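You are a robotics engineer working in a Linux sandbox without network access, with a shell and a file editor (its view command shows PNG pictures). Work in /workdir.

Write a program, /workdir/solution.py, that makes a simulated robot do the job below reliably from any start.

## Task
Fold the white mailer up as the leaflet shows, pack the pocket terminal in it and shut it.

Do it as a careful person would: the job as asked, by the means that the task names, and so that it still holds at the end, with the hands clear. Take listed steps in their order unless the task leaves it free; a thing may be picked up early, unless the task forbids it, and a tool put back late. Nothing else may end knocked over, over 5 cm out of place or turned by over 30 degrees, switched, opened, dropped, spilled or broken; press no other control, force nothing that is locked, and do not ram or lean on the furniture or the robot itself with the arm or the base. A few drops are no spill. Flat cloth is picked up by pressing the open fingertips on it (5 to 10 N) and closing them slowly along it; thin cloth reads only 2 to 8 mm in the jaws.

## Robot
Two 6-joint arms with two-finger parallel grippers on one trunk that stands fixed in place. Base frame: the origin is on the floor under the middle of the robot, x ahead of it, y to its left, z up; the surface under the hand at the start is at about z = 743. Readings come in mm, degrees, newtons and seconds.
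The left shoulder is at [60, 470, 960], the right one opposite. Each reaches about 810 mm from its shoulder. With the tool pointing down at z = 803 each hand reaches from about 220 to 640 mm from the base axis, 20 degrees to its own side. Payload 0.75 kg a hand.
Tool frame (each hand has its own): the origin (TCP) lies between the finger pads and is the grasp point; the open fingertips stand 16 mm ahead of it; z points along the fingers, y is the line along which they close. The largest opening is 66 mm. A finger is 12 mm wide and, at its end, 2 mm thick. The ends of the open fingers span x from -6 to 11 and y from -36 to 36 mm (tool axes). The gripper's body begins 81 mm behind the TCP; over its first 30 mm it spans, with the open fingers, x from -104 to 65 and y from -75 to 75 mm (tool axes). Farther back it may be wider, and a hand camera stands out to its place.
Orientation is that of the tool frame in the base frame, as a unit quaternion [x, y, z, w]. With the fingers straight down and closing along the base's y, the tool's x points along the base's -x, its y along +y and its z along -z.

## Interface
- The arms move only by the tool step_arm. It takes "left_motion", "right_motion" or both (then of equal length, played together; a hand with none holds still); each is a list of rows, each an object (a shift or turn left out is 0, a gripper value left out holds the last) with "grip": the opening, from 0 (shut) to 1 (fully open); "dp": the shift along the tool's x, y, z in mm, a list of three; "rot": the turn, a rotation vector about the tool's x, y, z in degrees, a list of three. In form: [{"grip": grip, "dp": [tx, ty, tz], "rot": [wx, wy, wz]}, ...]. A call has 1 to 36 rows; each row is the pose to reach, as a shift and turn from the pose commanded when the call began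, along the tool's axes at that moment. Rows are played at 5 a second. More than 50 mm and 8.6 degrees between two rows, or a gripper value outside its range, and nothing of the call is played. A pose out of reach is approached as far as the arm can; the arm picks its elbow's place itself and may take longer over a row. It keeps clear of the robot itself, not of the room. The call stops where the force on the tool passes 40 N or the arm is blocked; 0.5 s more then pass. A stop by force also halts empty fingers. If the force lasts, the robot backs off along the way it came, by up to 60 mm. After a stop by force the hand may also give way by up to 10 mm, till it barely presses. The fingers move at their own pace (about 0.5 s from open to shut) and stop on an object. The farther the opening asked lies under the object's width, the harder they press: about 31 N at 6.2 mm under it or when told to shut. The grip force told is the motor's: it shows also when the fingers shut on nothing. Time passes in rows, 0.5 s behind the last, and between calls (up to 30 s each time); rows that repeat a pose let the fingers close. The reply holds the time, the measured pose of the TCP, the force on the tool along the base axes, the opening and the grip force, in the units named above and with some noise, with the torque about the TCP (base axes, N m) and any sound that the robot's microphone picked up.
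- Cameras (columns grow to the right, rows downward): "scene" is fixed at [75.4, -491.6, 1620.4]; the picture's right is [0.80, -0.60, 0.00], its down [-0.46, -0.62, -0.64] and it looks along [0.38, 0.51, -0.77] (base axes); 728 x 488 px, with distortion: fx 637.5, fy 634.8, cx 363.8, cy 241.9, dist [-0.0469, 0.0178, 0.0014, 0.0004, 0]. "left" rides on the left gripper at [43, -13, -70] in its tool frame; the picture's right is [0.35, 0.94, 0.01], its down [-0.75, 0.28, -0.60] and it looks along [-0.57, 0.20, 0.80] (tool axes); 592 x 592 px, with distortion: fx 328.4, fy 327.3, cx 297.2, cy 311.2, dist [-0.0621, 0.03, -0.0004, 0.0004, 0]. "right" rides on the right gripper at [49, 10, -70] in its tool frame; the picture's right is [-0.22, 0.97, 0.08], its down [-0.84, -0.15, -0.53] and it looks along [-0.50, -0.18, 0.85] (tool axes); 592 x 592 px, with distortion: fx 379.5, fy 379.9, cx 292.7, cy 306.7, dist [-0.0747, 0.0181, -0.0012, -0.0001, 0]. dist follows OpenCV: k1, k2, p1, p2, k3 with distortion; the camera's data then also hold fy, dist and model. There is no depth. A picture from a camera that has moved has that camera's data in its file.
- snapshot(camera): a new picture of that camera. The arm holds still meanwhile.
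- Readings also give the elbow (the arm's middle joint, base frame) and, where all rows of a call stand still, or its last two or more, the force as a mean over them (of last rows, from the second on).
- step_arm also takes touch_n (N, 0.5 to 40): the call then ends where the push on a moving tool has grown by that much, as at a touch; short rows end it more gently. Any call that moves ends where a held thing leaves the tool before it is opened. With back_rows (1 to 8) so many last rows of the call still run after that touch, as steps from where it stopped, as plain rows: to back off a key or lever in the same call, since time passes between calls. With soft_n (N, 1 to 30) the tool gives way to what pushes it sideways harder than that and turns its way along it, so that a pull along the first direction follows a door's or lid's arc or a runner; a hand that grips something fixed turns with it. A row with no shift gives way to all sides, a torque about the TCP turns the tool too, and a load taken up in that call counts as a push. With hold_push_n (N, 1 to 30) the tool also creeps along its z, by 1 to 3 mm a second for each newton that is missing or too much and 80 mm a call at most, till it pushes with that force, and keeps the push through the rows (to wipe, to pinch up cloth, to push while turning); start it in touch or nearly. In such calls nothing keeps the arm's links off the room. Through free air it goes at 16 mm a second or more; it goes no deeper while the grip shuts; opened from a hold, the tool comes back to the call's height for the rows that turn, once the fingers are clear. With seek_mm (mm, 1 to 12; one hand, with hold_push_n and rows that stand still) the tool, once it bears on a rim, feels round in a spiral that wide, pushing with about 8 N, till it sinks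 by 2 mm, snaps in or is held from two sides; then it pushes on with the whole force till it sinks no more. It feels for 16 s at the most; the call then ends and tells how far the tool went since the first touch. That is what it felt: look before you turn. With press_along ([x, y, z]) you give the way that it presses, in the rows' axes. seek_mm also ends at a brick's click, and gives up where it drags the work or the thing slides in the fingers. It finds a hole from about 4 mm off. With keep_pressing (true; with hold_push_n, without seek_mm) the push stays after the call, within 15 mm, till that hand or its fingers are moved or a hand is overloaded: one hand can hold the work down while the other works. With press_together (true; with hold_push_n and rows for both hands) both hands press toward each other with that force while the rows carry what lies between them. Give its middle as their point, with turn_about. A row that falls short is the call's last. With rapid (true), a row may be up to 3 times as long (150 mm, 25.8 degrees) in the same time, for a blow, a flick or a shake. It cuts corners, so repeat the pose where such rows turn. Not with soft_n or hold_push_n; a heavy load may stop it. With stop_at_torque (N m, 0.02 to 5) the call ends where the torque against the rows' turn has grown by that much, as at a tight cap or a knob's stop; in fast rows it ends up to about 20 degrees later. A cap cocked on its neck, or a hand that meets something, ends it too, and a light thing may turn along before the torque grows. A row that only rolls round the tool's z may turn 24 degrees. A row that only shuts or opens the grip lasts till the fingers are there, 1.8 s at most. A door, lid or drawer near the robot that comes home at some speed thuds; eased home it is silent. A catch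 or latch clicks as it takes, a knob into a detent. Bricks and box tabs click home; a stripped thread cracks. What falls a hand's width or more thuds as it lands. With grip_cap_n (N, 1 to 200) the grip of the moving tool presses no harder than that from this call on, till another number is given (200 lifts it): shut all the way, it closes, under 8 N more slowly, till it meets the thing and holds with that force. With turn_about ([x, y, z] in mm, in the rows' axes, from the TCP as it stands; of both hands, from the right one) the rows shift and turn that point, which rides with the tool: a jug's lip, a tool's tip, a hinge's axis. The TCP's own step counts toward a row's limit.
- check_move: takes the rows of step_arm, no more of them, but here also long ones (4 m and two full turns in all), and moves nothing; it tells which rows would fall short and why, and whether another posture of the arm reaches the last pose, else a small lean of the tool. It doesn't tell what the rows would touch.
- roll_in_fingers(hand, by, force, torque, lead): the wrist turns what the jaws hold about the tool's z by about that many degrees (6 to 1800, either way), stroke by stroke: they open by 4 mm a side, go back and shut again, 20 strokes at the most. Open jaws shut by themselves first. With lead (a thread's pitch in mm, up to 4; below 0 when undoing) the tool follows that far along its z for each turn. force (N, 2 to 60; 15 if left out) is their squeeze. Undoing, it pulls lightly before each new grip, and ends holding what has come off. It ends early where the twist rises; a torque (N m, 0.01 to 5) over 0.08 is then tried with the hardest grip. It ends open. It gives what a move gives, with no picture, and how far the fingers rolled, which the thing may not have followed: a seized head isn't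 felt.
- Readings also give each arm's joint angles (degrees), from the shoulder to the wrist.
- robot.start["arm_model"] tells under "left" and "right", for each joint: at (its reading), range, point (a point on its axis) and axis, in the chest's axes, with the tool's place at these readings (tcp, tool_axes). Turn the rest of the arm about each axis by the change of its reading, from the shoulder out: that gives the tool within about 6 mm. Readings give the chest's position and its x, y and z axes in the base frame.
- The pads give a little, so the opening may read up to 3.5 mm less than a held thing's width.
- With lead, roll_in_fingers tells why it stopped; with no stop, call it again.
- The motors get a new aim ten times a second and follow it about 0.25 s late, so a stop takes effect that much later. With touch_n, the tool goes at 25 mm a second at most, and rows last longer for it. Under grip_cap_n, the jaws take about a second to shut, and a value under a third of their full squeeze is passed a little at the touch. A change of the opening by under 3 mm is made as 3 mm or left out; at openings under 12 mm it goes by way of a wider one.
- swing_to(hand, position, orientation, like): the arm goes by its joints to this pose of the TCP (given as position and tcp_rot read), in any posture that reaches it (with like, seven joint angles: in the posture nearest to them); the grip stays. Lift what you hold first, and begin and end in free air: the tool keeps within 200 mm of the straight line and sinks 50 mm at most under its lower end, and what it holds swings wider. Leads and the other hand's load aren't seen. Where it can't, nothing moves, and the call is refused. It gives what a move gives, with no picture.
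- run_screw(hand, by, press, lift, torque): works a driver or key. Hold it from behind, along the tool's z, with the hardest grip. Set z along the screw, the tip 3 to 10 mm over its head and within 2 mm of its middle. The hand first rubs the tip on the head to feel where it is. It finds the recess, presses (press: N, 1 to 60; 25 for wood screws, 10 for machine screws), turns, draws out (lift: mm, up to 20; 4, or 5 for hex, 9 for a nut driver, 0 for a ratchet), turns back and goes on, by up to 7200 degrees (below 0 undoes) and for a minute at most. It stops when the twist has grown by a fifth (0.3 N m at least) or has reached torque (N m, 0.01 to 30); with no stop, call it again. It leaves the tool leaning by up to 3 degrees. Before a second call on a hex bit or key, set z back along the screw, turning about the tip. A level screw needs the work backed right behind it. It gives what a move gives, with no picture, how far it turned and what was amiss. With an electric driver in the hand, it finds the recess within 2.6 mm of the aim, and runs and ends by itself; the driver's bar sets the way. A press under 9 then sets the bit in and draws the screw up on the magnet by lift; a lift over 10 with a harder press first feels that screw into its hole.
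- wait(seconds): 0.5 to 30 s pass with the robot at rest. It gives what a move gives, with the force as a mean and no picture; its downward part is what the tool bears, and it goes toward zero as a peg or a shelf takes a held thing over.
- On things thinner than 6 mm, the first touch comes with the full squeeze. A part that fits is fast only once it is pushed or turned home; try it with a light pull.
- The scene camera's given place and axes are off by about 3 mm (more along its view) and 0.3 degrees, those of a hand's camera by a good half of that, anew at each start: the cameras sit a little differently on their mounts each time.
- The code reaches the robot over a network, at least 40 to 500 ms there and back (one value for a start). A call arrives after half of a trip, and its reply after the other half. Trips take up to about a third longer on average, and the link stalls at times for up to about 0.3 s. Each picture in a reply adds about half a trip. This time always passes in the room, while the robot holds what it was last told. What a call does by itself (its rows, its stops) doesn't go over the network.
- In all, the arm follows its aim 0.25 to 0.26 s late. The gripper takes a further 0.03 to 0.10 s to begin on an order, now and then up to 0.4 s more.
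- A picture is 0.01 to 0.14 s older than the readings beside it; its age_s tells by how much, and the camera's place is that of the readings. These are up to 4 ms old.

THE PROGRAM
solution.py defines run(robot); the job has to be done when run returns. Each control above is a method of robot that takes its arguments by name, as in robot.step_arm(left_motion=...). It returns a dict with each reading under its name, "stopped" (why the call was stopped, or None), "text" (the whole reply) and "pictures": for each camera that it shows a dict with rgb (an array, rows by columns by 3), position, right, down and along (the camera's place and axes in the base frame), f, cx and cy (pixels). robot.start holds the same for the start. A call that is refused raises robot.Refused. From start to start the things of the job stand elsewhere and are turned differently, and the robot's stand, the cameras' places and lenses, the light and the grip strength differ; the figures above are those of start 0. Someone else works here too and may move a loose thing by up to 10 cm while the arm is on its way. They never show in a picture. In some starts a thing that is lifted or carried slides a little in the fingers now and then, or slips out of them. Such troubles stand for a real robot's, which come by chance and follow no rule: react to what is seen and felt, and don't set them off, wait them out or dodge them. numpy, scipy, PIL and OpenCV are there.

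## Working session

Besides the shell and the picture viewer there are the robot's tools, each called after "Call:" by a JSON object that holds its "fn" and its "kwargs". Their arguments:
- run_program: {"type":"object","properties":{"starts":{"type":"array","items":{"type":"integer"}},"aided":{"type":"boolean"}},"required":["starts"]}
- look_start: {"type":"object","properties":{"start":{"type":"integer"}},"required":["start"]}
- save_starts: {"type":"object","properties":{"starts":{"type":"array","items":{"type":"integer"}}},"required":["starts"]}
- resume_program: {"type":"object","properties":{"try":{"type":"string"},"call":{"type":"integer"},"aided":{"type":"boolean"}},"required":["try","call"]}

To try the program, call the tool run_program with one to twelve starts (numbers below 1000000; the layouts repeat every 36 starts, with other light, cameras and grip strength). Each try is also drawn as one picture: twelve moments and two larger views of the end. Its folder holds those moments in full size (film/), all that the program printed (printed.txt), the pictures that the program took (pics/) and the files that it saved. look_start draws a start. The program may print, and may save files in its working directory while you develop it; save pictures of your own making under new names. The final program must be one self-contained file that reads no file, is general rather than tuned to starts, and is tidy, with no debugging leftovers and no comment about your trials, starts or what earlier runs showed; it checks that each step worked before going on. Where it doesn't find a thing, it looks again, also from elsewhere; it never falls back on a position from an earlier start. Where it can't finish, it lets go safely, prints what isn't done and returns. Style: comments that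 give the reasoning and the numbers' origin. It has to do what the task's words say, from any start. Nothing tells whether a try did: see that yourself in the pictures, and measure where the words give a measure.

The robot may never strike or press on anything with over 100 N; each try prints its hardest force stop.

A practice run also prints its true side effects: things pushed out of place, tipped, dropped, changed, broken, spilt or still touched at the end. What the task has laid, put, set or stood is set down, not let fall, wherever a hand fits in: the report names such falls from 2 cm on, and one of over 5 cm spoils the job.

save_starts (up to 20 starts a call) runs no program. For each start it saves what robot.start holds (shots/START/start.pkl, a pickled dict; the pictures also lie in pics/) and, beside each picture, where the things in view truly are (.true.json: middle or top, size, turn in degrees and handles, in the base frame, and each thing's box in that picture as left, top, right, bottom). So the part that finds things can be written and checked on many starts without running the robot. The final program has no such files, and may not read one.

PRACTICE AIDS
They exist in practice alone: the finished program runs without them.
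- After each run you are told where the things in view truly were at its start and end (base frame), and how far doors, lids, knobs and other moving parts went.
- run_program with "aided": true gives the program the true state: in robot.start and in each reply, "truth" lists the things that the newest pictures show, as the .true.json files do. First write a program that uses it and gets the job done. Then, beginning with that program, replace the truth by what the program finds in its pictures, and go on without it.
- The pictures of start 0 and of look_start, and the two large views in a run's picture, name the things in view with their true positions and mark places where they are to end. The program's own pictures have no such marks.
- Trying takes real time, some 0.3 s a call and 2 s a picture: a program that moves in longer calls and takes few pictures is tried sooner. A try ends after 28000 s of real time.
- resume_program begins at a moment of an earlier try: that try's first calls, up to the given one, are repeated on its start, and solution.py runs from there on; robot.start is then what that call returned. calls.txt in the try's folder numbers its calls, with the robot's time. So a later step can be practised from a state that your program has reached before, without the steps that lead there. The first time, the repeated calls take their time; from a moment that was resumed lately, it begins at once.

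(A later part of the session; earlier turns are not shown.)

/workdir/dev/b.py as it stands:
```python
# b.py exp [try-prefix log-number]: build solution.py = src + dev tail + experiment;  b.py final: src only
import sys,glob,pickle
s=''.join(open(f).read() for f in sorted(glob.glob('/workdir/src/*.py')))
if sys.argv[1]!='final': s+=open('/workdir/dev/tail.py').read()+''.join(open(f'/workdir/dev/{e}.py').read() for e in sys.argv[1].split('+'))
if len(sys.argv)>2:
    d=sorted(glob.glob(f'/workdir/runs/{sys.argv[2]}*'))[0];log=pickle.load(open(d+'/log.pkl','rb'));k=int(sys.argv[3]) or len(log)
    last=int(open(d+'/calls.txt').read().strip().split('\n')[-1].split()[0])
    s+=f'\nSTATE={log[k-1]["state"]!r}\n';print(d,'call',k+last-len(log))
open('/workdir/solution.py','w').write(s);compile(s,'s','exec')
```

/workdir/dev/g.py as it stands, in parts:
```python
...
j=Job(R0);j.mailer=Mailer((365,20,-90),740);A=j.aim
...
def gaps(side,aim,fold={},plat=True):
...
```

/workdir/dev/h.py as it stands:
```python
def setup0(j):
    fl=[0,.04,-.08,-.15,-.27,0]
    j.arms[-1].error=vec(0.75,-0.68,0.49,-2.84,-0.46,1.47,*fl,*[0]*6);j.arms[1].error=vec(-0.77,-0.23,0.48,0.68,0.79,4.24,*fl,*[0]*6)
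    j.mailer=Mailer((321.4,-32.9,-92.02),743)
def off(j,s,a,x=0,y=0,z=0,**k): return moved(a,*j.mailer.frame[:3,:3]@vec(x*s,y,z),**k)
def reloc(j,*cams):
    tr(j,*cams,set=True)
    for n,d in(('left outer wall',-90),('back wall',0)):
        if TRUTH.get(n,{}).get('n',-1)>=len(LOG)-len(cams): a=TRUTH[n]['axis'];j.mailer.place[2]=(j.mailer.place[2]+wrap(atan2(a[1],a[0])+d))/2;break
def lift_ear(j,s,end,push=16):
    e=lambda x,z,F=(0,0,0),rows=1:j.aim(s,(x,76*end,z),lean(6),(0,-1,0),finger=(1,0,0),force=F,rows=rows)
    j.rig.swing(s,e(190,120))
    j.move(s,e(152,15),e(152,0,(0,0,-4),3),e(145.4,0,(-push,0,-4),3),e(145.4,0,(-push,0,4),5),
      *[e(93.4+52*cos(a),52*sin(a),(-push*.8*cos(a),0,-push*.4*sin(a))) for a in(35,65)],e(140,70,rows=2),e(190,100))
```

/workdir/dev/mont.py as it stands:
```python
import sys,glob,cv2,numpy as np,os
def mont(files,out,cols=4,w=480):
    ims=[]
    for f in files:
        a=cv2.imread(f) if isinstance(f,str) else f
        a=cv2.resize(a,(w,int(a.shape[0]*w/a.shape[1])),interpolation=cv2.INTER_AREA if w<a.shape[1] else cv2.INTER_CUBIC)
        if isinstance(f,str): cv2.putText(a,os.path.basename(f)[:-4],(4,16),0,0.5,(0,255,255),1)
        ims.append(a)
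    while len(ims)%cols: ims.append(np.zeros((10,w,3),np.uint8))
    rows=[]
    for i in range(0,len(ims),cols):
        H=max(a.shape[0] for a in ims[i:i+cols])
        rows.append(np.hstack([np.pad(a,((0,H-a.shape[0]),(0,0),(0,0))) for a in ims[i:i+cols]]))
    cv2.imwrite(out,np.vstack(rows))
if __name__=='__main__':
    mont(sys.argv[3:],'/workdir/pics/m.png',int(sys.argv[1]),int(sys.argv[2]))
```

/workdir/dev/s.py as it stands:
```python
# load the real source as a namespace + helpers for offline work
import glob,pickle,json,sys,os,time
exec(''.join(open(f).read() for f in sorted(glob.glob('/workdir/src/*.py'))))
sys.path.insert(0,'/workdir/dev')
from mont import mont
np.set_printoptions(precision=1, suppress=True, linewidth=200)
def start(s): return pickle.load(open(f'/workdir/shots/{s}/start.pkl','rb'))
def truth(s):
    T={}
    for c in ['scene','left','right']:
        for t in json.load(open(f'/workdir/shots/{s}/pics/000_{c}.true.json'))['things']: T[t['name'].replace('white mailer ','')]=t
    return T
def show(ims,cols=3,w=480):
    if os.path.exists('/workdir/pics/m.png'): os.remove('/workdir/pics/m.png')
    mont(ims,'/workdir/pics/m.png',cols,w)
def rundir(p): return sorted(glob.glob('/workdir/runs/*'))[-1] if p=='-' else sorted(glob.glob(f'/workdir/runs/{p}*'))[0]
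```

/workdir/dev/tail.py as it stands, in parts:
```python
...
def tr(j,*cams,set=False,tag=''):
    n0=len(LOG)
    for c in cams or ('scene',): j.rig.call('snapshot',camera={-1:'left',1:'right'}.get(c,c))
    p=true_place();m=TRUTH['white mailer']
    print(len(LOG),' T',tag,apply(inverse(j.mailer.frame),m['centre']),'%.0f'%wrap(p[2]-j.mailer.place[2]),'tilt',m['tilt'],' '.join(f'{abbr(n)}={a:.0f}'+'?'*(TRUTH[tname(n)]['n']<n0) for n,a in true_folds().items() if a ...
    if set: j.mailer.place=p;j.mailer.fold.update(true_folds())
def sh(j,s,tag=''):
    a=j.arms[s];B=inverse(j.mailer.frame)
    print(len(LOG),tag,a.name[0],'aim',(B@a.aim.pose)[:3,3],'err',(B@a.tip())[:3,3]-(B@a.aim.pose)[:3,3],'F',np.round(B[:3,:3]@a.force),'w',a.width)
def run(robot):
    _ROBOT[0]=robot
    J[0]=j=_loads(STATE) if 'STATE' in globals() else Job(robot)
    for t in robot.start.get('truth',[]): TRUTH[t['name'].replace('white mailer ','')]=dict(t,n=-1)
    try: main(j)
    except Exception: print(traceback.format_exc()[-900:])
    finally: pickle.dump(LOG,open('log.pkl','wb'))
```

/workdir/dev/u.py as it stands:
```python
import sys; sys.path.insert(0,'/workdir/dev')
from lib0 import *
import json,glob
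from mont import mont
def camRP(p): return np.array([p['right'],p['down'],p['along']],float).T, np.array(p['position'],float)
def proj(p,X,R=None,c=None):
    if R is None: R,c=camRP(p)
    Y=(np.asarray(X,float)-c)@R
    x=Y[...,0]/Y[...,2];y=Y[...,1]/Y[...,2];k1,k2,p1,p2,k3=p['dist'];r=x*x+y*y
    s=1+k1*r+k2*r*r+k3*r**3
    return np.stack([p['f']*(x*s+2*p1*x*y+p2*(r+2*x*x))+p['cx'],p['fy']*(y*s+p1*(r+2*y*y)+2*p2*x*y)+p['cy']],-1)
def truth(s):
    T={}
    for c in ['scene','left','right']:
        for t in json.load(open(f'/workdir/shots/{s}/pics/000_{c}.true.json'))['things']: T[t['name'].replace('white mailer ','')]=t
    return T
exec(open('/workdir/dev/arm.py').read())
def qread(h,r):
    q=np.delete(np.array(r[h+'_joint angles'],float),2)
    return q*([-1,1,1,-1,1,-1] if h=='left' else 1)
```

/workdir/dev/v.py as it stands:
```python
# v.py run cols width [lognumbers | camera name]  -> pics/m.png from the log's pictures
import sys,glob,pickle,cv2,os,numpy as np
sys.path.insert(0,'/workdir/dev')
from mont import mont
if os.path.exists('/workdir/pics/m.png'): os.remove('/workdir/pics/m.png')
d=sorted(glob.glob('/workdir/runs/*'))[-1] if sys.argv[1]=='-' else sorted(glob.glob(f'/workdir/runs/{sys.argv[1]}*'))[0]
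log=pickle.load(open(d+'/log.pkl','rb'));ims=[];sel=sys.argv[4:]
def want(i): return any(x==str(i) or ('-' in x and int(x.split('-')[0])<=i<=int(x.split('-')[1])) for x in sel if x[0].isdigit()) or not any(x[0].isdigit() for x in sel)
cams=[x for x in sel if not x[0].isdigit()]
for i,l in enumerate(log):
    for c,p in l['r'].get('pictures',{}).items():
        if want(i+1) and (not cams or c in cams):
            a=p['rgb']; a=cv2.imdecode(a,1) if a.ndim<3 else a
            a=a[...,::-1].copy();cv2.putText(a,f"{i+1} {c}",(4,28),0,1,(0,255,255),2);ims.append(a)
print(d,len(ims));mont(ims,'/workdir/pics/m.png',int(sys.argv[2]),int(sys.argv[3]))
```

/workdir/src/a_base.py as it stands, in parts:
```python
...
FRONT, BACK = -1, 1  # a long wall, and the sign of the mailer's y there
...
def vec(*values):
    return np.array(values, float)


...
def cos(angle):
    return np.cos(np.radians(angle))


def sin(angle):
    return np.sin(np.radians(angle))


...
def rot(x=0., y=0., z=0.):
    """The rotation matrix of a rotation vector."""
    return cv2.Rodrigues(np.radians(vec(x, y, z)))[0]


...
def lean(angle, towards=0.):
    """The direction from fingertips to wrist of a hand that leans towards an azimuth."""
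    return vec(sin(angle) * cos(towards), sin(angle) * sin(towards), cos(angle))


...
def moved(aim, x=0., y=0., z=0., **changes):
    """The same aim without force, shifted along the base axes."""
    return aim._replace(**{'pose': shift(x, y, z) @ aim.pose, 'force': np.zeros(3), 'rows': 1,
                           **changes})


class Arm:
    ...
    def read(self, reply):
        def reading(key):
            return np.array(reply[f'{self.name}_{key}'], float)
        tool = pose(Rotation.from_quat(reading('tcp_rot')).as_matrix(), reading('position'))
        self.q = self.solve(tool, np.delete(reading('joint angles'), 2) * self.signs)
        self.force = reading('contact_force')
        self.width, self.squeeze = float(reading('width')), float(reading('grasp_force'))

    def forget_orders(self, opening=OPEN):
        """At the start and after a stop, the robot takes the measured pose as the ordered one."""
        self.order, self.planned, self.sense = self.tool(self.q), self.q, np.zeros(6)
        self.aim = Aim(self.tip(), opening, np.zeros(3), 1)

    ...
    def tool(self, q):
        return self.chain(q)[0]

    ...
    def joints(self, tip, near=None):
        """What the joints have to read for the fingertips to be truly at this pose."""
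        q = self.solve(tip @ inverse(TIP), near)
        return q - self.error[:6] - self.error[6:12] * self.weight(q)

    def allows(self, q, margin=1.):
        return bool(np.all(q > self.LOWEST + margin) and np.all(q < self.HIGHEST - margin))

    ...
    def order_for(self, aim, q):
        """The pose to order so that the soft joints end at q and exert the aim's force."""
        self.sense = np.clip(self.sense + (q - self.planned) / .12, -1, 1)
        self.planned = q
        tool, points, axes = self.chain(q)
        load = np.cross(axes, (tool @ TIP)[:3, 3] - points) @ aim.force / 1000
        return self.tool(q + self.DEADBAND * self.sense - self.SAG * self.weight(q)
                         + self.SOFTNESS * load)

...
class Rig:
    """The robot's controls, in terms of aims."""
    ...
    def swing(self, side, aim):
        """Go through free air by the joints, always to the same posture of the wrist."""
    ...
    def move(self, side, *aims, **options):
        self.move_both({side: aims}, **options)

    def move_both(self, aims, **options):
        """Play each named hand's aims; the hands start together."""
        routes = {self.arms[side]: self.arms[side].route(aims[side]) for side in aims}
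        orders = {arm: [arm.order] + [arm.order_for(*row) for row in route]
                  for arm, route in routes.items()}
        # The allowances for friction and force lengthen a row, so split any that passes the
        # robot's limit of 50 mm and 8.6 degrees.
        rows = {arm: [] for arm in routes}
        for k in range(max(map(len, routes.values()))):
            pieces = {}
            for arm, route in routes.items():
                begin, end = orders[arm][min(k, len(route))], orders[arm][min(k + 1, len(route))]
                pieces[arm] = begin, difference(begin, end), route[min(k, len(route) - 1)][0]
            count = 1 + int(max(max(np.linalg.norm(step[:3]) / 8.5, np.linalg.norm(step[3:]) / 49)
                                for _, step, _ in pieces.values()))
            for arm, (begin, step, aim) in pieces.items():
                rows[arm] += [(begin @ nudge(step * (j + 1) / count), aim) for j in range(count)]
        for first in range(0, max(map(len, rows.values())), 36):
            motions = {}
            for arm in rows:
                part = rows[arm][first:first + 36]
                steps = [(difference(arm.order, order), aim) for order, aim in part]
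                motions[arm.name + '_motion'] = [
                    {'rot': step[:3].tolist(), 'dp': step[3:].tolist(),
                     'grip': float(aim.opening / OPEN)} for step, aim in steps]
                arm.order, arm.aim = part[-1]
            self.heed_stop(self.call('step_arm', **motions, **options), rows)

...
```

Call:
{"fn": "run_program", "kwargs": {"starts": [0], "aided": true}}

```text
start 0: the program ran to its end; ended at 37 s after 32 calls; force stops 0; side effects: pack box is still touched; pack box back is still touched; pack box left back ear is still touched; picture: runs/023_start0/film.png
truly, at the start (base frame, mm): white mailer middle [321.0, -31.0, 744.0], turned -92.0 degrees; pocket terminal middle [590.0, -297.0, 756.0], turned 93.0 degrees; white mailer inside top [325.0, -31.0, 745.0], turned -92.0 degrees; white mailer right inner wall middle [316.0, -209.0, 744.0], turned to 0.0 degrees (shut 90.0, open 0.0); white mailer right wall top middle [317.0, -181.0, 744.0], turned to 0.0 degrees (shut 90.0, open 0.0); white mailer left outer wall middle [325.0, 91.0, 744.0], turned to 0.0 degrees (shut 90.0, open 0.0); white mailer left back ear middle [405.0, 85.0, 744.0], turned to 0.0 degrees (shut 90.0, open 0.0); white mailer right outer wall middle [318.0, -153.0, 744.0], turned to 0.0 degrees (shut 90.0, open 0.0); white mailer left wall top middle [326.0, 120.0, 744.0], turned to 0.0 degrees (shut 90.0, open 0.0); white mailer back wall middle [404.0, -33.0, 744.0], turned to -0.0 degrees (shut 90.0, open 0.0); white mailer right back ear middle [399.0, -151.0, 744.0], turned to 0.0 degrees (shut 90.0, open 0.0); white mailer left inner wall middle [327.0, 147.0, 744.0], turned to 0.0 degrees (shut 90.0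, open 0.0); white mailer left front ear middle [244.0, 89.0, 744.0], turned to -0.0 degrees (shut 90.0, open 0.0); white mailer front wall middle [240.0, -28.0, 744.0], turned to 0.0 degrees (shut 90.0, open 0.0); white mailer left lid wing middle [490.0, 71.0, 744.0], turned to 0.0 degrees (shut 90.0, open 0.0); white mailer right front ear middle [238.0, -146.0, 744.0], turned to -0.0 degrees (shut 90.0, open 0.0)
truly, at the end (base frame, mm): white mailer middle [358.0, -34.0, 744.0], turned -92.0 degrees; pocket terminal middle [590.0, -297.0, 756.0], turned 93.0 degrees; white mailer left back ear middle [404.0, 79.0, 767.0], turned to 28.9 degrees (shut 90.0, open 0.0); white mailer left lid wing middle [410.0, 71.0, 853.0], turned to 0.0 degrees (shut 90.0, open 0.0); white mailer front wall middle [276.0, -32.0, 744.0], turned to 0.1 degrees (shut 90.0, open 0.0); white mailer left outer wall middle [361.0, 88.0, 744.0], turned to -0.0 degrees (shut 90.0, open 0.0); white mailer back wall middle [412.0, -36.0, 770.0], turned to 93.7 degrees (shut 90.0, open 0.0); white mailer right outer wall middle [354.0, -156.0, 744.0], turned to 0.1 degrees (shut 90.0, open 0.0); white mailer left wall top middle [362.0, 116.0, 744.0], turned to 0.1 degrees (shut 90.0, open 0.0); white mailer lid middle [407.0, -36.0, 850.0], turned to 0.0 degrees (shut 90.0, open 0.0); white mailer right front ear middle [274.0, -149.0, 744.0], turned to 0.0 degrees (shut 90.0, open 0.0); white mailer right back ear middle [408.0, -154.0, 768.0], turned to 0.0 degrees (shut 90.0, open 0.0); white mailer left inner wall middle [363.0, 144.0, 744.0], turned to -0.0 degrees (shut 90.0, open 0.0); white mailer right wall top middle [353.0, -184.0, 744.0], turned to -0.0 degrees (shut 90.0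, open 0.0); white mailer left front ear middle [281.0, 86.0, 744.0], turned to 0.0 degrees (shut 90.0, open 0.0); white mailer right lid wing middle [403.0, -142.0, 853.0], turned to 0.0 degrees (shut 90.0, open 0.0)
truly, parts that move: white mailer right inner wall turns from 90 (shut) to 0 (open) degrees: 0 at the start, 0 to 0 on the way, 0 at the end; white mailer right wall top turns from 90 (shut) to 0 (open) degrees: 0 at the start, 0 to 0 on the way, -0 at the end; white mailer left outer wall turns from 90 (shut) to 0 (open) degrees: 0 at the start, 0 to 0 on the way, -0 at the end; white mailer left back ear turns from 90 (shut) to 0 (open) degrees: 0 at the start, 0 to 34.9 on the way, 28.9 at the end; white mailer right outer wall turns from 90 (shut) to 0 (open) degrees: 0 at the start, 0 to 0.1 on the way, 0.1 at the end; white mailer left wall top turns from 90 (shut) to 0 (open) degrees: 0 at the start, 0 to 0.1 on the way, 0.1 at the end; white mailer back wall turns from 90 (shut) to 0 (open) degrees: -0 at the start, -0 to 93.7 on the way, 93.7 at the end; white mailer right back ear turns from 90 (shut) to 0 (open) degrees: 0 at the start, 0 to 0 on the way, 0 at the end
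5  T  [-2.2 36.5  1. ] 1 tilt 0 
7  r aim [ 40. -10.   3.] err [-1.1 -0.9 -1. ] F [ 2.  0. 15.] w 0.0
10  T  [2. 0. 1.] -1 tilt 0 LBE=12
12  l aim [-103.8   84.    26.3] err [-14.5  11.1   1.4] F [-6. -2.  8.] w 65.5
14  T  [-0.  0.  1.] 0 tilt 0 LBE=12
15 3 l aim [-74.7  90.   28.8] err [-5.9  4.9 -0.2] F [-3. -2.  2.] w 66.1
16  T  [-0.  0.  1.] 0 tilt 0 LBE=30
17 15 l aim [-66.5  89.9  38.3] err [-7.7  2.3 -8. ] F [-2.  2. -3.] w 66.1
18  T  [-0.  0.  1.] 0 tilt 0 BW=3 LBE=35
19 30 l aim [-63.5  79.9  47.5] err [-12.    6.2 -10.8] F [-2.  4. -4.] w 66.1
20  T  [-0.  0.  1.] 0 tilt 0 BW=13 LBE=33
21 45 l aim [-62.5  67.6  53.2] err [-13.9   9.8 -10.2] F [-1.  5. -5.] w 66.1
22  T  [-0.  0.  1.] 0 tilt 0 BW=26 LBE=31
23 60 l aim [-61.5  55.   56.6] err [-15.6  13.1  -7.9] F [-4.  2. -1.] w 66.1
24  T  [-0.  0.  1.] 0 tilt 0 BW=39 LBE=30
25 75 l aim [-59.5  43.6  58.7] err [-17.3  17.5  -6.9] F [-3.  7. -4.] w 66.1
26  T  [-0.  0.  1.] 0 tilt 0 BW=50 LBE=30
27 90 l aim [-59.5  33.3  60.1] err [-17.3  19.3  -3.6] F [-2.  6. -3.] w 66.1
28  T  [-0.  0.  1.] 0 tilt 0 BW=66 LBE=30
29 105 l aim [-58.5  23.3  58.4] err [-16.6  19.9  -0.8] F [-4.  5. -0.] w 66.1
30  T  [-0.  0.  1.] 0 tilt 0 BW=84 LBE=28
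31 116 l aim [-56.5  17.   54.9] err [-16.3  21.4   1. ] F [-1.  8. -3.] w 66.1
32  T  [-0.  0.  1.] 0 tilt 0 BW=94 LBE=29
```

```bash
cd /workdir; cat > dev/t.py <<'EOF'
from g import *
def scan(side,at,fold,op=0,lns=range(0,80,10),azs=range(-90,100,15),cas=range(-180,180,30),skip=(),n=6,finger=None):
    res=[]
    for ln in lns:
      for az in azs:
        for ca in cas:
          w=lean(ln,az);c=rot(*(w*ca))@lean(ln+90,az)
          h=A(side,at,w,c,op,finger);q=j.arms[side].joints(h.pose)
          if not j.arms[side].allows(q): continue
          G=gaps(side,h,fold,plat=False);G={k:v*(1 if k[0][0] in 'tf' else .4) for k,v in G.items() if not(k[0][0] in 'tf' and k[1] in skip)};k=min(G,key=G.get)
          res.append((round(G[k],1),ln,az,ca,k,np.round(q)))
    for r in sorted(res,key=lambda r:-r[0])[:n]: print('   ',*r)
if __name__=='__main__':
  for th in(56,90,125,162):
    print(th);r=42;scan(-1,(78,56+r*cos(th)+3*sin(th),r*sin(th)-3*cos(th)),dict(BW=th,LBE=12),skip=('BW','LBE','B'),azs=range(0,100,15),lns=range(10,80,10))
EOF
cd dev; sed -n '/^def scan/,/^if __name__/p' t.py | grep -v __name__ >> g.py; time python t.py
```

```text
56
    -2.7 60 0 120 ('f-1', 'LLW') [ -26.   46.  100.  -92.   51. -101.]
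    -2.7 60 15 -30 ('f+1', 'LLW') [-24.  51.  85. -74.  63. 100.]
    -3.2 70 15 -30 ('f-1', 'LLW') [-22.  56.  84. -82.  70. 107.]
    -3.6 60 0 -60 ('f-1', 'LLW') [-26.  46.  98. -91.  51.  78.]
    -4.0 10 0 90 ('f-1', 'LLW') [-41.  44.  77.  -9.  54. 144.]
    -4.1 50 30 -30 ('rail', 'LLW') [-26.  54.  71. -54.  71.  90.]
90
    3.7 70 45 -30 ('t-1', 'L') [-24.  69.  53. -62.  96.  96.]
    2.7 50 60 -150 ('t-1', 'L') [-30.  69.  40. -42. 100. -26.]
    2.5 60 45 -30 ('t-1', 'L') [-26.  63.  58. -55.  89.  96.]
    2.5 70 45 30 ('cam', 'table') [-24.  68.  54. -62.  96. 157.]
    2.1 50 60 30 ('t-1', 'L') [-30.  67.  43. -42.  98. 155.]
    1.9 60 45 -60 ('f-1', 'LLW') [-26.  63.  57. -55.  89.  65.]
125
    7.4 50 60 -60 ('t-1', 'L') [-31.  63.  53. -42.  93.  68.]
    7.4 50 60 120 ('t+1', 'L') [ -31.   62.   55.  -42.   93. -111.]
    6.7 60 45 -30 ('t-1', 'L') [-27.  59.  67. -56.  85. 100.]
    6.4 40 60 -60 ('t-1', 'L') [-34.  57.  60. -35.  85.  66.]
    6.4 40 60 120 ('t+1', 'L') [ -33.   56.   61.  -35.   85. -113.]
    6.2 30 90 -90 ('t-1', 'L') [-40.  63.  42. -19.  98.  51.]
162
    8.4 30 90 -90 ('t-1', 'L') [-41.  61.  50. -19.  92.  52.]
    8.4 30 90 90 ('t+1', 'L') [ -41.   60.   53.  -19.   91. -127.]
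    8.1 20 90 -90 ('t-1', 'L') [-43.  53.  63. -14.  79.  51.]
    8.1 20 90 90 ('t+1', 'L') [ -43.   52.   65.  -14.   78. -128.]
    8.1 50 45 -30 ('t-1', 'L') [-30.  54.  76. -50.  75.  99.]
    7.9 40 60 -60 ('t-1', 'L') [-35.  56.  66. -36.  80.  69.]
real	0m4.418s
user	0m4.522s
sys	0m0.044s
```

```bash
cd /workdir; cat >> dev/h.py <<'EOF'
def wallF(th,r,rest=0): return 7*max(0,min(.425*th+7.2,th-rest))/r
def raise_wall(j,s,end):
    A=j.aim
    def spat(th,x,lam,roll,r=40,rows=2,dz=0):
        Q=rot(roll*end);f=wallF(th,r)
        return A(s,(x,end*(56+r*cos(th)),r*sin(th)+1+dz),Q@lean(lam),Q@vec(0,-end,0),finger=Q@vec(0,0,-1),rows=rows,force=(-.3*f,-end*f*sin(th),f*cos(th)))
    j.rig.swing(s,spat(0,190,50,0,dz=70))
    j.move(s,spat(0,158,50,0,24,dz=15),spat(0,156,50,0,24,dz=3,rows=3),spat(0,125,50,0,28,dz=2,rows=3));sh(j,s)
    j.move(s,*[spat(*a) for a in((3,95,52,0,34),(15,85,56,10),(30,80,60,22),(45,78,62,35),(60,76,64,45))]);sh(j,s);tr(j,s)
    j.move(s,*[spat(*a) for a in((75,74,64,50),(90,74,64,50),(108,74,62,50))]);sh(j,s);tr(j,s)
    j.move(s,spat(80,76,64,50),spat(50,80,62,40),spat(50,170,62,40,dz=25),spat(50,210,55,20,dz=80))
def overfold(j,s,end,target,rest):
    A=j.aim;r=42
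    def at(th,gap=0,x=78,rows=2,f=None):
        ln=np.interp(th,(56,90,125,162),(60,58,50,40));az=np.interp(th,(56,90,162),(15,40,50))*end;w=lean(ln,az)
        f=wallF(th,r,rest)*(gap==0) if f is None else f;d=3+gap
        return A(s,(x,end*(56+r*cos(th)+d*sin(th)),r*sin(th)-d*cos(th)),w,rot(*(w*-30*end))@lean(ln+90,az),0,rows=rows,force=(0,-end*f*sin(th),f*cos(th)))
    j.rig.swing(s,off(j,s,at(rest,10),120,0,60));j.move(s,off(j,s,at(rest,10),80,0,10),at(rest,10))
    for th in np.linspace(rest,target,5)[1:]:
        j.move(s,at(th-13),at(th));sh(j,s,th);tr(j,'scene',s)
    j.move(s,at(140),at(115),at(90,5),at(80,12),off(j,s,at(80,12),100,0,30))
EOF
cat > dev/x.py <<'EOF'
def main(j):
    A=j.aim
    raise_wall(j,-1,BACK)
    a=j.arms[1].aim;j.move(1,moved(a,z=10,rows=2),off(j,1,a,100,0,60));reloc(j,'scene',-1)
    hold=A(1,(128,-30,3),lean(35,-10),(0,-1,0),0,force=(0,0,-22),rows=2)
    j.rig.swing(1,off(j,1,hold,30,0,60));j.move(1,moved(hold,z=12),moved(hold,rows=2),hold);sh(j,1)
    overfold(j,-1,BACK,160,j.mailer.fold['wall',BACK]);reloc(j,'scene',-1,1)
EOF
python dev/b.py h+x 023 10
```

```text
/workdir/runs/023_start0 call 10
```

Call:
{"fn": "resume_program", "kwargs": {"try": "023_start0", "call": 10, "aided": true}}

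```text
start 0: the program ran to its end; ended at 55 s after 30 calls; force stops 0; side effects: pack box right side is still touched; picture: runs/024_start0/film.png
truly, at the start (base frame, mm): white mailer middle [321.0, -31.0, 744.0], turned -92.0 degrees; pocket terminal middle [590.0, -297.0, 756.0], turned 93.0 degrees; white mailer inside top [325.0, -31.0, 745.0], turned -92.0 degrees; white mailer right inner wall middle [316.0, -209.0, 744.0], turned to 0.0 degrees (shut 90.0, open 0.0); white mailer right wall top middle [317.0, -181.0, 744.0], turned to 0.0 degrees (shut 90.0, open 0.0); white mailer left outer wall middle [325.0, 91.0, 744.0], turned to 0.0 degrees (shut 90.0, open 0.0); white mailer left back ear middle [405.0, 85.0, 744.0], turned to 0.0 degrees (shut 90.0, open 0.0); white mailer right outer wall middle [318.0, -153.0, 744.0], turned to 0.0 degrees (shut 90.0, open 0.0); white mailer left wall top middle [326.0, 120.0, 744.0], turned to 0.0 degrees (shut 90.0, open 0.0); white mailer back wall middle [404.0, -33.0, 744.0], turned to -0.0 degrees (shut 90.0, open 0.0); white mailer right back ear middle [399.0, -151.0, 744.0], turned to 0.0 degrees (shut 90.0, open 0.0); white mailer left inner wall middle [327.0, 147.0, 744.0], turned to 0.0 degrees (shut 90.0, open 0.0); white mailer left front ear middle [244.0, 89.0, 744.0], turned to -0.0 degrees (shut 90.0, open 0.0); white mailer front wall middle [240.0, -28.0, 744.0], turned to 0.0 degrees (shut 90.0, open 0.0); white mailer left lid wing middle [490.0, 71.0, 744.0], turned to 0.0 degrees (shut 90.0, open 0.0); white mailer right front ear middle [238.0, -146.0, 744.0], turned to -0.0 degrees (shut 90.0, open 0.0)
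truly, at the end (base frame, mm): white mailer middle [329.0, -26.0, 744.0], turned -80.0 degrees; pocket terminal middle [590.0, -297.0, 756.0], turned 93.0 degrees; white mailer inside top [333.0, -25.0, 745.0], turned -80.0 degrees; white mailer right wall top middle [355.0, -174.0, 744.0], turned to 1.5 degrees (shut 90.0, open 0.0); white mailer right outer wall middle [350.0, -146.0, 744.0], turned to 0.0 degrees (shut 90.0, open 0.0); white mailer right inner wall middle [360.0, -201.0, 745.0], turned to 0.2 degrees (shut 90.0, open 0.0); white mailer right front ear middle [270.0, -156.0, 744.0], turned to 1.4 degrees (shut 90.0, open 0.0); white mailer left lid wing middle [436.0, 102.0, 826.0], turned to -5.1 degrees (shut 90.0, open 0.0); white mailer left back ear middle [374.0, 101.0, 767.0], turned to 15.2 degrees (shut 90.0, open 0.0); white mailer right back ear middle [421.0, -129.0, 762.0], turned to -1.3 degrees (shut 90.0, open 0.0); white mailer front wall middle [248.0, -40.0, 744.0], turned to 0.4 degrees (shut 90.0, open 0.0); white mailer left wall top middle [303.0, 122.0, 744.0], turned to 1.2 degrees (shut 90.0, open 0.0); white mailer left inner wall middle [298.0, 150.0, 744.0], turned to 0.2 degrees (shut 90.0, open 0.0); white mailer lid middle [452.0, -4.0, 825.0], turned to 0.8 degrees (shut 90.0, open 0.0); white mailer left outer wall middle [307.0, 94.0, 744.0], turned to -0.2 degrees (shut 90.0, open 0.0); white mailer back wall middle [401.0, -13.0, 764.0], turned to 49.2 degrees (shut 90.0, open 0.0)
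truly, parts that move: white mailer right inner wall turns from 90 (shut) to 0 (open) degrees: 0 at the start, 0 to 0.2 on the way, 0.2 at the end; white mailer right wall top turns from 90 (shut) to 0 (open) degrees: 0 at the start, 0 to 1.6 on the way, 1.5 at the end; white mailer left outer wall turns from 90 (shut) to 0 (open) degrees: 0 at the start, -3.1 to 0 on the way, -0.2 at the end; white mailer left back ear turns from 90 (shut) to 0 (open) degrees: 0 at the start, 0 to 34.2 on the way, 15.2 at the end; white mailer right outer wall turns from 90 (shut) to 0 (open) degrees: 0 at the start, 0 to 4.3 on the way, 0 at the end; white mailer left wall top turns from 90 (shut) to 0 (open) degrees: 0 at the start, 0 to 2.5 on the way, 1.2 at the end; white mailer back wall turns from 90 (shut) to 0 (open) degrees: -0 at the start, -0 to 103.7 on the way, 49.2 at the end; white mailer right back ear turns from 90 (shut) to 0 (open) degrees: 0 at the start, -2.5 to 1.2 on the way, -1.3 at the end
2  l aim [-103.8   84.    28.3] err [-7.2  5.2 -0.4] F [-7. -3.  6.] w 66.1
3  l aim [-61.5  55.   56.6] err [-13.1   9.8  -7.4] F [-6.  4. -2.] w 66.1
4  T  [2. 0. 1.] -1 tilt 0 BW=43 LBE=34
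5  l aim [-58.5  21.3  57.8] err [-11.8  12.1  -2.6] F [-3. 11. -0.] w 66.1
6  T  [ 1. -2.  2.] 0 tilt 1 BW=100 LOW=-3 LWT=2 LBE=26
10  T  [ 1.1 -3.   1. ] 0 tilt 0 BW=42 LBE=15
12  r aim [128. -30.   3.] err [ 0.4 -0.4 -1. ] F [ 5. -2. 22.] w 0.0
15 71.875 l aim [-78.   71.9  39. ] err [-3.5 -1.8 -2.1] F [-4. -2. -0.] w 0.0
17  T  [-0.  1.  8.] -0 tilt 4 BW=70 L=-2 LLW=-11 LBE=20 ROW=4 RFE=4
18 101.25 l aim [-78.   50.7  41.8] err [-3.6 -9.  -9. ] F [-1.  5. -2.] w 0.0
20  T  [ -3.8 -11.1   5. ] 5 tilt 3 BW=91 LLW=-7 LBE=16 ROW=2 RWT=2 RFE=2 RBE=-2
21 130.625 l aim [-78.   30.9  33.8] err [-5.1 -3.1 -8.6] F [1. 9. 0.] w 0.0
23  T  [ -4.8 -16.1   2. ] 7 tilt 1 BW=104 LOW=-2 LWT=2 LLW=-7 LBE=16 RWT=2
24 160.0 l aim [-78.   17.6  17.2] err [-14.    7.1 -11.6] F [-1.  8.  2.] w 0.0
26  T  [ -5.7 -21.1   1. ] 9 tilt 0 BW=98 LLW=-5 LBE=15
30  T  [ -6.6 -26.1   1. ] 11 tilt 0 BW=49 LLW=-5 LBE=15
```

```bash
cd /workdir; python dev/v.py - 4 400 4-26
```

```text
/workdir/runs/024_start0 12
```

View /workdir/pics/m.png

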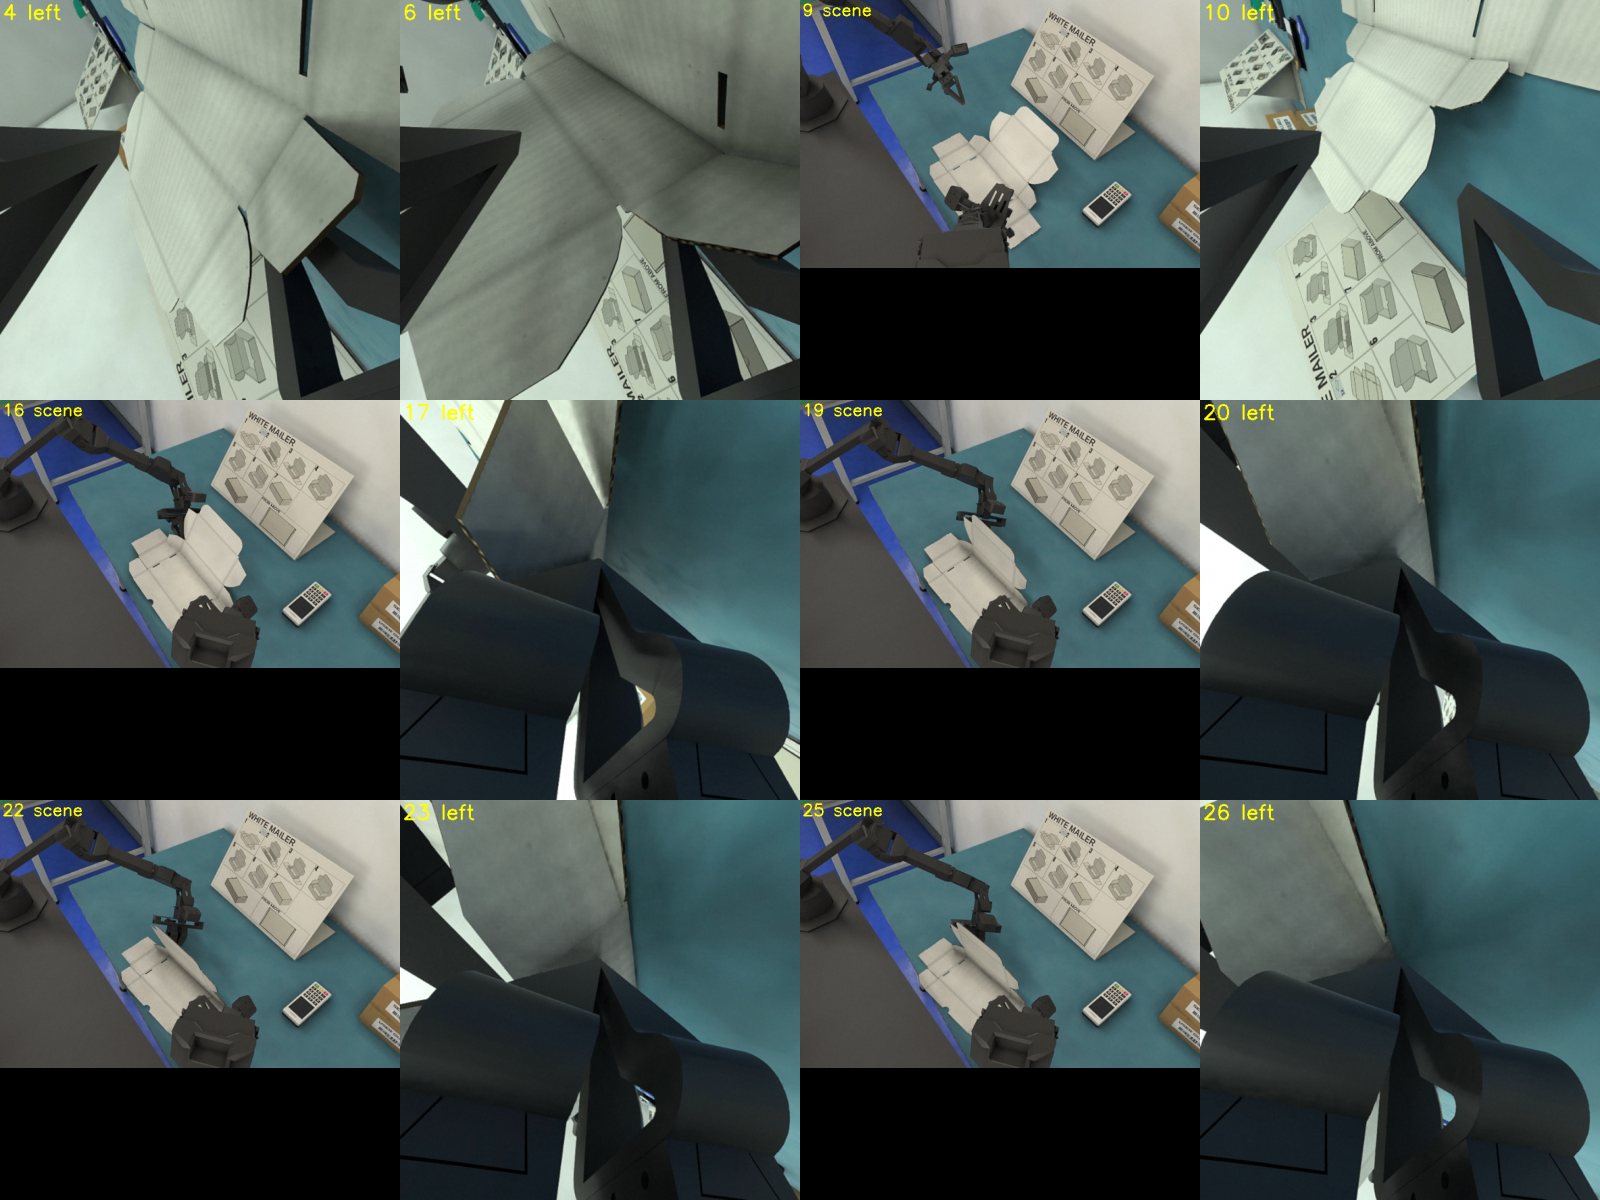

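```bash
cd /workdir; cat > dev/t.py <<'EOF'
from g import *
for at in((40,-15,3),(60,-35,3),(75,-45,3)):
 res=[];print(at)
 for ln in(40,48,55):
  for az in(0,-15,-30,-45):
    for ca in range(-180,180,30):
      w=lean(ln,az);c=rot(*(w*ca))@lean(ln+90,az)
      h=A(1,at,w,c,0);q=j.arms[1].joints(h.pose)
      if not j.arms[1].allows(q): continue
      for th in range(90,170,3):
        G=gaps(1,h,dict(BW=th),plat=th==90);k=min((k for k in G if k[0][0] not in 't' and not(k[0][0]=='f' and k[1] in('B','table','ROW','FW','RFE'))),key=G.get)
        if G[k]<8: break
      res.append((th,ln,az,ca,k,np.round(q)))
 for r in sorted(res,key=lambda r:-r[0])[:7]: print(*r)
EOF
cd dev; python t.py
```

```text
(40, -15, 3)
114 40 -45 -180 ('cam', 'L') [  61.   39.  108. -117.   12.  -49.]
111 40 -30 90 ('rail', 'L') [ 57.  38. 109. 162.   7. 105.]
111 40 -30 120 ('cam', 'RLW') [ 57.  38. 109. 162.   7.  75.]
111 40 -45 90 ('rail', 'L') [  62.   39.  107. -114.   12.   37.]
108 40 -45 -150 ('rail', 'RLW') [  61.   39.  108. -118.   12.  -79.]
108 40 -45 -90 ('rail', 'L') [  61.   39.  108. -116.   11. -141.]
108 40 -45 60 ('rail', 'RLW') [  62.   39.  107. -113.   12.   66.]
(60, -35, 3)
120 40 -45 -180 ('cam', 'L') [  63.   36.  115. -129.   15.  -36.]
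120 48 -45 30 ('rail', 'RLW') [  64.   37.  118. -146.   26.  132.]
117 40 -30 -180 ('rail', 'RLW') [ 57.  36. 116. 170.  11.   7.]
117 40 -30 -90 ('rail', 'L') [ 57.  35. 115. 168.  11. -81.]
117 40 -30 150 ('cam', 'RLW') [ 57.  36. 116. 171.  11.  37.]
117 40 -45 -150 ('rail', 'RLW') [  62.   36.  115. -129.   14.  -66.]
117 40 -45 -90 ('rail', 'L') [  62.   36.  114. -129.   14. -127.]
(75, -45, 3)
144 48 -45 -30 ('rail', 'TF') [  64.   36.  122. -149.   28. -165.]
126 40 -45 -180 ('cam', 'RLW') [  63.   34.  119. -135.   16.  -30.]
123 40 -30 -180 ('cam', 'RLW') [ 57.  34. 120. 172.  14.   5.]
123 48 -45 30 ('rail', 'RLW') [  64.   36.  122. -148.   28.  135.]
120 40 -30 -90 ('rail', 'RLW') [ 57.  34. 119. 171.  13. -83.]
120 40 -45 -150 ('rail', 'RLW') [  63.   34.  119. -136.   16.  -59.]
120 40 -45 -120 ('rail', 'RLW') [  63.   34.  119. -136.   16.  -90.]
```

```bash
cd /workdir; python - <<'EOF'
s=open('src/a_base.py').read()
s=s.replace("""        self.order, self.planned, self.sense = self.tool(self.q), self.q, np.zeros(6)
""","""        self.order, self.planned = self.tool(self.q), self.q
        self.sense, self.lag = np.zeros(6), np.zeros(6)
""")
s=s.replace("""                         + self.SOFTNESS * load)""","""                         + self.SOFTNESS * load + self.lag)""")
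s=s.replace("""    def move_both(self""","""    def follow(self, side, *aims):
        \"\"\"Go from aim to aim against an unknown load, making up for what the joints give.\"\"\"
        arm = self.arms[side]
        try:
            for aim in aims:
                self.move(side, aim)
                arm.lag = np.clip(arm.lag + .7 * (arm.planned - arm.q), -3, 3)
        finally:
            arm.lag = np.zeros(6)

    def move_both(self""")
open('src/a_base.py','w').write(s)
s=open('dev/h.py').read()
s=s[:s.index('def raise_wall')]+'''
def raise_wall(j,s,end,top=112):
    A=j.aim
    def spat(th,x,lam,roll,r=40,rows=2,dz=0):
        Q=rot(roll*end);f=wallF(th,r)
        return A(s,(x,end*(56+r*cos(th)),r*sin(th)+1+dz),Q@lean(lam),Q@vec(0,-end,0),finger=Q@vec(0,0,-1),rows=rows,force=(-.5*f,-end*f*sin(th),f*cos(th)))
    j.rig.swing(s,spat(0,190,50,0,dz=70))
    j.move(s,spat(0,158,50,0,24,dz=15),spat(0,156,50,0,24,dz=3,rows=3),spat(0,125,50,0,28,dz=2,rows=3));sh(j,s)
    j.rig.follow(s,*[spat(*a) for a in((1,108,50,0,32),(3,92,52,0,34),(15,85,56,10),(30,80,60,22),(45,78,62,35),(60,76,64,45),(75,76,64,50),(90,76,64,50),(102,76,62,50),(top,76,60,50))]);sh(j,s);tr(j,s)
    j.move(s,spat(80,76,64,50),spat(50,80,62,40),spat(45,170,62,40,dz=10),spat(50,210,55,20,dz=80))
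def overfold(j,s,end,target,rest):
    A=j.aim
    def at(th,gap=0,x=70,rows=2,f=None):
        r=np.interp(th,(50,75,100,130,160),(54,49,47,45,43))
        ln=np.interp(th,(56,90,125,162),(62,60,50,40));az=np.interp(th,(56,90,162),(35,42,50))*end;w=lean(ln,az)
        f=wallF(th,r,rest)*(gap==0) if f is None else f;d=3+gap
        return A(s,(x,end*(56+r*cos(th)+d*sin(th)),r*sin(th)-d*cos(th)),w,rot(*(w*-30*end))@lean(ln+90,az),0,rows=rows,force=(0,-end*f*sin(th),f*cos(th)))
    j.rig.swing(s,off(j,s,at(rest,16),120,0,60));j.move(s,off(j,s,at(rest,16),80,0,0),at(rest,16))
    mv=j.rig.move
    def spy(*a): mv(*a);sh(j,s);tr(j,'scene')
    j.rig.move=spy;_d=J[0];J[0]=None
    j.rig.follow(s,*[at(th) for th in np.linspace(rest,target,9)[1:]],at(target));del j.rig.move;J[0]=_d
    j.move(s,at(140),at(115),at(90,5),at(80,12),off(j,s,at(80,12),100,0,30))
'''
open('dev/h.py','w').write(s)
s=open('dev/x.py').read()
s=s.replace("A(1,(128,-30,3),lean(35,-10),(0,-1,0),0,force=(0,0,-22),rows=2)","A(1,(162,0,3),lean(25,0),(1,0,0),force=(0,0,-28),rows=3)")
open('dev/x.py','w').write(s)
s=open('dev/tail.py').read()
s=s.replace("    try: main(j)","    for a in j.arms.values(): a.__dict__.setdefault('lag',np.zeros(6))\n    try: main(j)")
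open('dev/tail.py','w').write(s)
EOF
python dev/b.py h+x 023 10
```

```text
/workdir/runs/023_start0 call 10
```

Call:
{"fn": "resume_program", "kwargs": {"try": "023_start0", "call": 10, "aided": true}}

```text
start 0: the program ran to its end; ended at 48 s after 20 calls; force stops 0; side effects: pack box right inner is still touched; picture: runs/025_start0/film.png
truly, at the start (base frame, mm): white mailer middle [321.0, -31.0, 744.0], turned -92.0 degrees; pocket terminal middle [590.0, -297.0, 756.0], turned 93.0 degrees; white mailer inside top [325.0, -31.0, 745.0], turned -92.0 degrees; white mailer right inner wall middle [316.0, -209.0, 744.0], turned to 0.0 degrees (shut 90.0, open 0.0); white mailer right wall top middle [317.0, -181.0, 744.0], turned to 0.0 degrees (shut 90.0, open 0.0); white mailer left outer wall middle [325.0, 91.0, 744.0], turned to 0.0 degrees (shut 90.0, open 0.0); white mailer left back ear middle [405.0, 85.0, 744.0], turned to 0.0 degrees (shut 90.0, open 0.0); white mailer right outer wall middle [318.0, -153.0, 744.0], turned to 0.0 degrees (shut 90.0, open 0.0); white mailer left wall top middle [326.0, 120.0, 744.0], turned to 0.0 degrees (shut 90.0, open 0.0); white mailer back wall middle [404.0, -33.0, 744.0], turned to -0.0 degrees (shut 90.0, open 0.0); white mailer right back ear middle [399.0, -151.0, 744.0], turned to 0.0 degrees (shut 90.0, open 0.0); white mailer left inner wall middle [327.0, 147.0, 744.0], turned to 0.0 degrees (shut 90.0, open 0.0); white mailer left front ear middle [244.0, 89.0, 744.0], turned to -0.0 degrees (shut 90.0, open 0.0); white mailer front wall middle [240.0, -28.0, 744.0], turned to 0.0 degrees (shut 90.0, open 0.0); white mailer left lid wing middle [490.0, 71.0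, 744.0], turned to 0.0 degrees (shut 90.0, open 0.0); white mailer right front ear middle [238.0, -146.0, 744.0], turned to -0.0 degrees (shut 90.0, open 0.0)
truly, at the end (base frame, mm): white mailer middle [359.0, -35.0, 744.0], turned -93.0 degrees; pocket terminal middle [590.0, -297.0, 756.0], turned 93.0 degrees; white mailer inside top [363.0, -35.0, 745.0], turned -93.0 degrees; white mailer right wall top middle [351.0, -185.0, 744.0], turned to -0.4 degrees (shut 90.0, open 0.0); white mailer right inner wall middle [350.0, -213.0, 744.0], turned to 0.5 degrees (shut 90.0, open 0.0); white mailer right outer wall middle [353.0, -157.0, 744.0], turned to -0.0 degrees (shut 90.0, open 0.0); white mailer right back ear middle [422.0, -156.0, 764.0], turned to -1.4 degrees (shut 90.0, open 0.0); white mailer right front ear middle [272.0, -149.0, 744.0], turned to 1.3 degrees (shut 90.0, open 0.0); white mailer left lid wing middle [477.0, 66.0, 836.0], turned to -0.2 degrees (shut 90.0, open 0.0); white mailer left back ear middle [428.0, 79.0, 768.0], turned to 15.6 degrees (shut 90.0, open 0.0); white mailer right lid wing middle [467.0, -147.0, 836.0], turned to 0.0 degrees (shut 90.0, open 0.0); white mailer left inner wall middle [368.0, 143.0, 744.0], turned to 0.1 degrees (shut 90.0, open 0.0); white mailer left wall top middle [366.0, 115.0, 744.0], turned to 1.3 degrees (shut 90.0, open 0.0); white mailer left outer wall middle [365.0, 87.0, 744.0], turned to 0.0 degrees (shut 90.0, open 0.0); white mailer back wall middle [428.0, -38.0, 766.0], turned to 58.4 degrees (shut 90.0, open 0.0); white mailer front wall middle [277.0, -31.0, 744.0], turned to 0.1 degrees (shut 90.0, open 0.0)
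truly, parts that move: white mailer right inner wall turns from 90 (shut) to 0 (open) degrees: 0 at the start, 0 to 0.5 on the way, 0.5 at the end; white mailer right wall top turns from 90 (shut) to 0 (open) degrees: 0 at the start, -0.4 to 1.5 on the way, -0.4 at the end; white mailer left outer wall turns from 90 (shut) to 0 (open) degrees: 0 at the start, -12.7 to 0 on the way, 0 at the end; white mailer left back ear turns from 90 (shut) to 0 (open) degrees: 0 at the start, 0 to 34.8 on the way, 15.6 at the end; white mailer right outer wall turns from 90 (shut) to 0 (open) degrees: 0 at the start, 0 to 2.7 on the way, -0 at the end; white mailer left wall top turns from 90 (shut) to 0 (open) degrees: 0 at the start, 0 to 10.2 on the way, 1.3 at the end; white mailer back wall turns from 90 (shut) to 0 (open) degrees: -0 at the start, -0 to 123.1 on the way, 58.4 at the end; white mailer right back ear turns from 90 (shut) to 0 (open) degrees: 0 at the start, -3.5 to 0 on the way, -1.4 at the end
2  l aim [-103.8   84.    28.3] err [-7.2  5.3 -0.6] F [-7. -3.  7.] w 66.1
12  l aim [-59.5  19.1  56.5] err [ 1.6  6.8 11.2] F [-0. 13.  8.] w 66.1
13  T  [2. 1. 5.] -2 tilt 3 BW=123 L=-10 LOW=-13 LWT=10 LBE=23 ROW=3 RFE=3 RBE=-4
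17  T  [3.  1.1 1. ] -2 tilt 0 BW=58 LBE=16 RFE=3?
19  r aim [162.   0.   3.] err [-0.6 -0.1  0.4] F [ 1. -1. 26.] w 66.1
le "solution.py", line 771, in main
    overfold(j,-1,BACK,160,j.mailer.fold['wall',BACK]);reloc(j,'scene',-1,1)
    ~~~~~~~~^^^^^^^^^^^^^^^^^^^^^^^^^^^^^^^^^^^^^^^^^^
  File "solution.py", line 759, in overfold
    j.rig.swing(s,off(j,s,at(rest,16),120,0,60));j.move(s,off(j,s,at(rest,16),80,0,0),at(rest,16))
                                                 ~~~~~~^^^^^^^^^^^^^^^^^^^^^^^^^^^^^^^^^^^^^^^^^^^
  File "solution.py", line 273, in move
    self.move_both({side: aims}, **options)
    ~~~~~~~~~~~~~~^^^^^^^^^^^^^^^^^^^^^^^^^
  File "solution.py", line 287, in move_both
    routes = {self.arms[side]: self.arms[side].route(aims[side]) for side in aims}
                               ~~~~~~~~~~~~~~~~~~~~~^^^^^^^^^^^^
  File "solution.py", line 236, in route
    raise Setback(f'a place is out of the {self.name} arm\'s reach')
<run_path>.Setback: a place is out of the left arm's reach
```

```bash
cd /workdir; cat dev/top.py
```

```text
from u import *
import geo
ims=[]
S=4.0
X,Y=np.meshgrid(np.arange(950,50,-S),np.arange(650,-650,-S),indexing='ij')
def px(p): return np.stack([(650-p[...,1])/S,(950-p[...,0])/S],-1).astype(np.int32)
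for s in range(36):
    st=pickle.load(open(f'/workdir/shots/{s}/start.pkl','rb'));T=truth(s);m=T['white mailer']
    p=st['pictures']['scene'];z=m['centre'][2]
    im=cv2.remap(p['rgb'][...,::-1].copy(),proj(p,np.stack([X,Y,0*X+z],-1)).astype(np.float32),None,cv2.INTER_LINEAR)
    for n,t in T.items():
        if 'yaw' in t and len(t.get('size',()))==3 and 'now' not in t and n!='white mailer':
            c=np.array(t.get('centre',t.get('top')));b=np.array([[1,1,0],[1,-1,0],[-1,-1,0],[-1,1,0]])*np.array(t['size'])/2
            cv2.polylines(im,[px(b@Rz(t['yaw']).T+c)],True,(0,0,255),1)
    for n,v in geo.box_parts({}).items(): cv2.polylines(im,[px(v[:len(v)//2]@Rz(m['yaw']).T+m['centre'])],True,(255,0,255),1)
    cv2.line(im,(0,int((950-175)/S)),(400,int((950-175)/S)),(0,255,255),1);cv2.drawMarker(im,tuple(px(np.array([335,0])).tolist()),(0,255,0),0,10,2)
    cv2.putText(im,str(s),(4,18),0,.6,(0,255,255),2);ims.append(im)
cv2.imwrite('/workdir/pics/m.png',np.vstack([np.hstack(ims[i:i+6]) for i in range(0,36,6)]))
print(T.keys())
```

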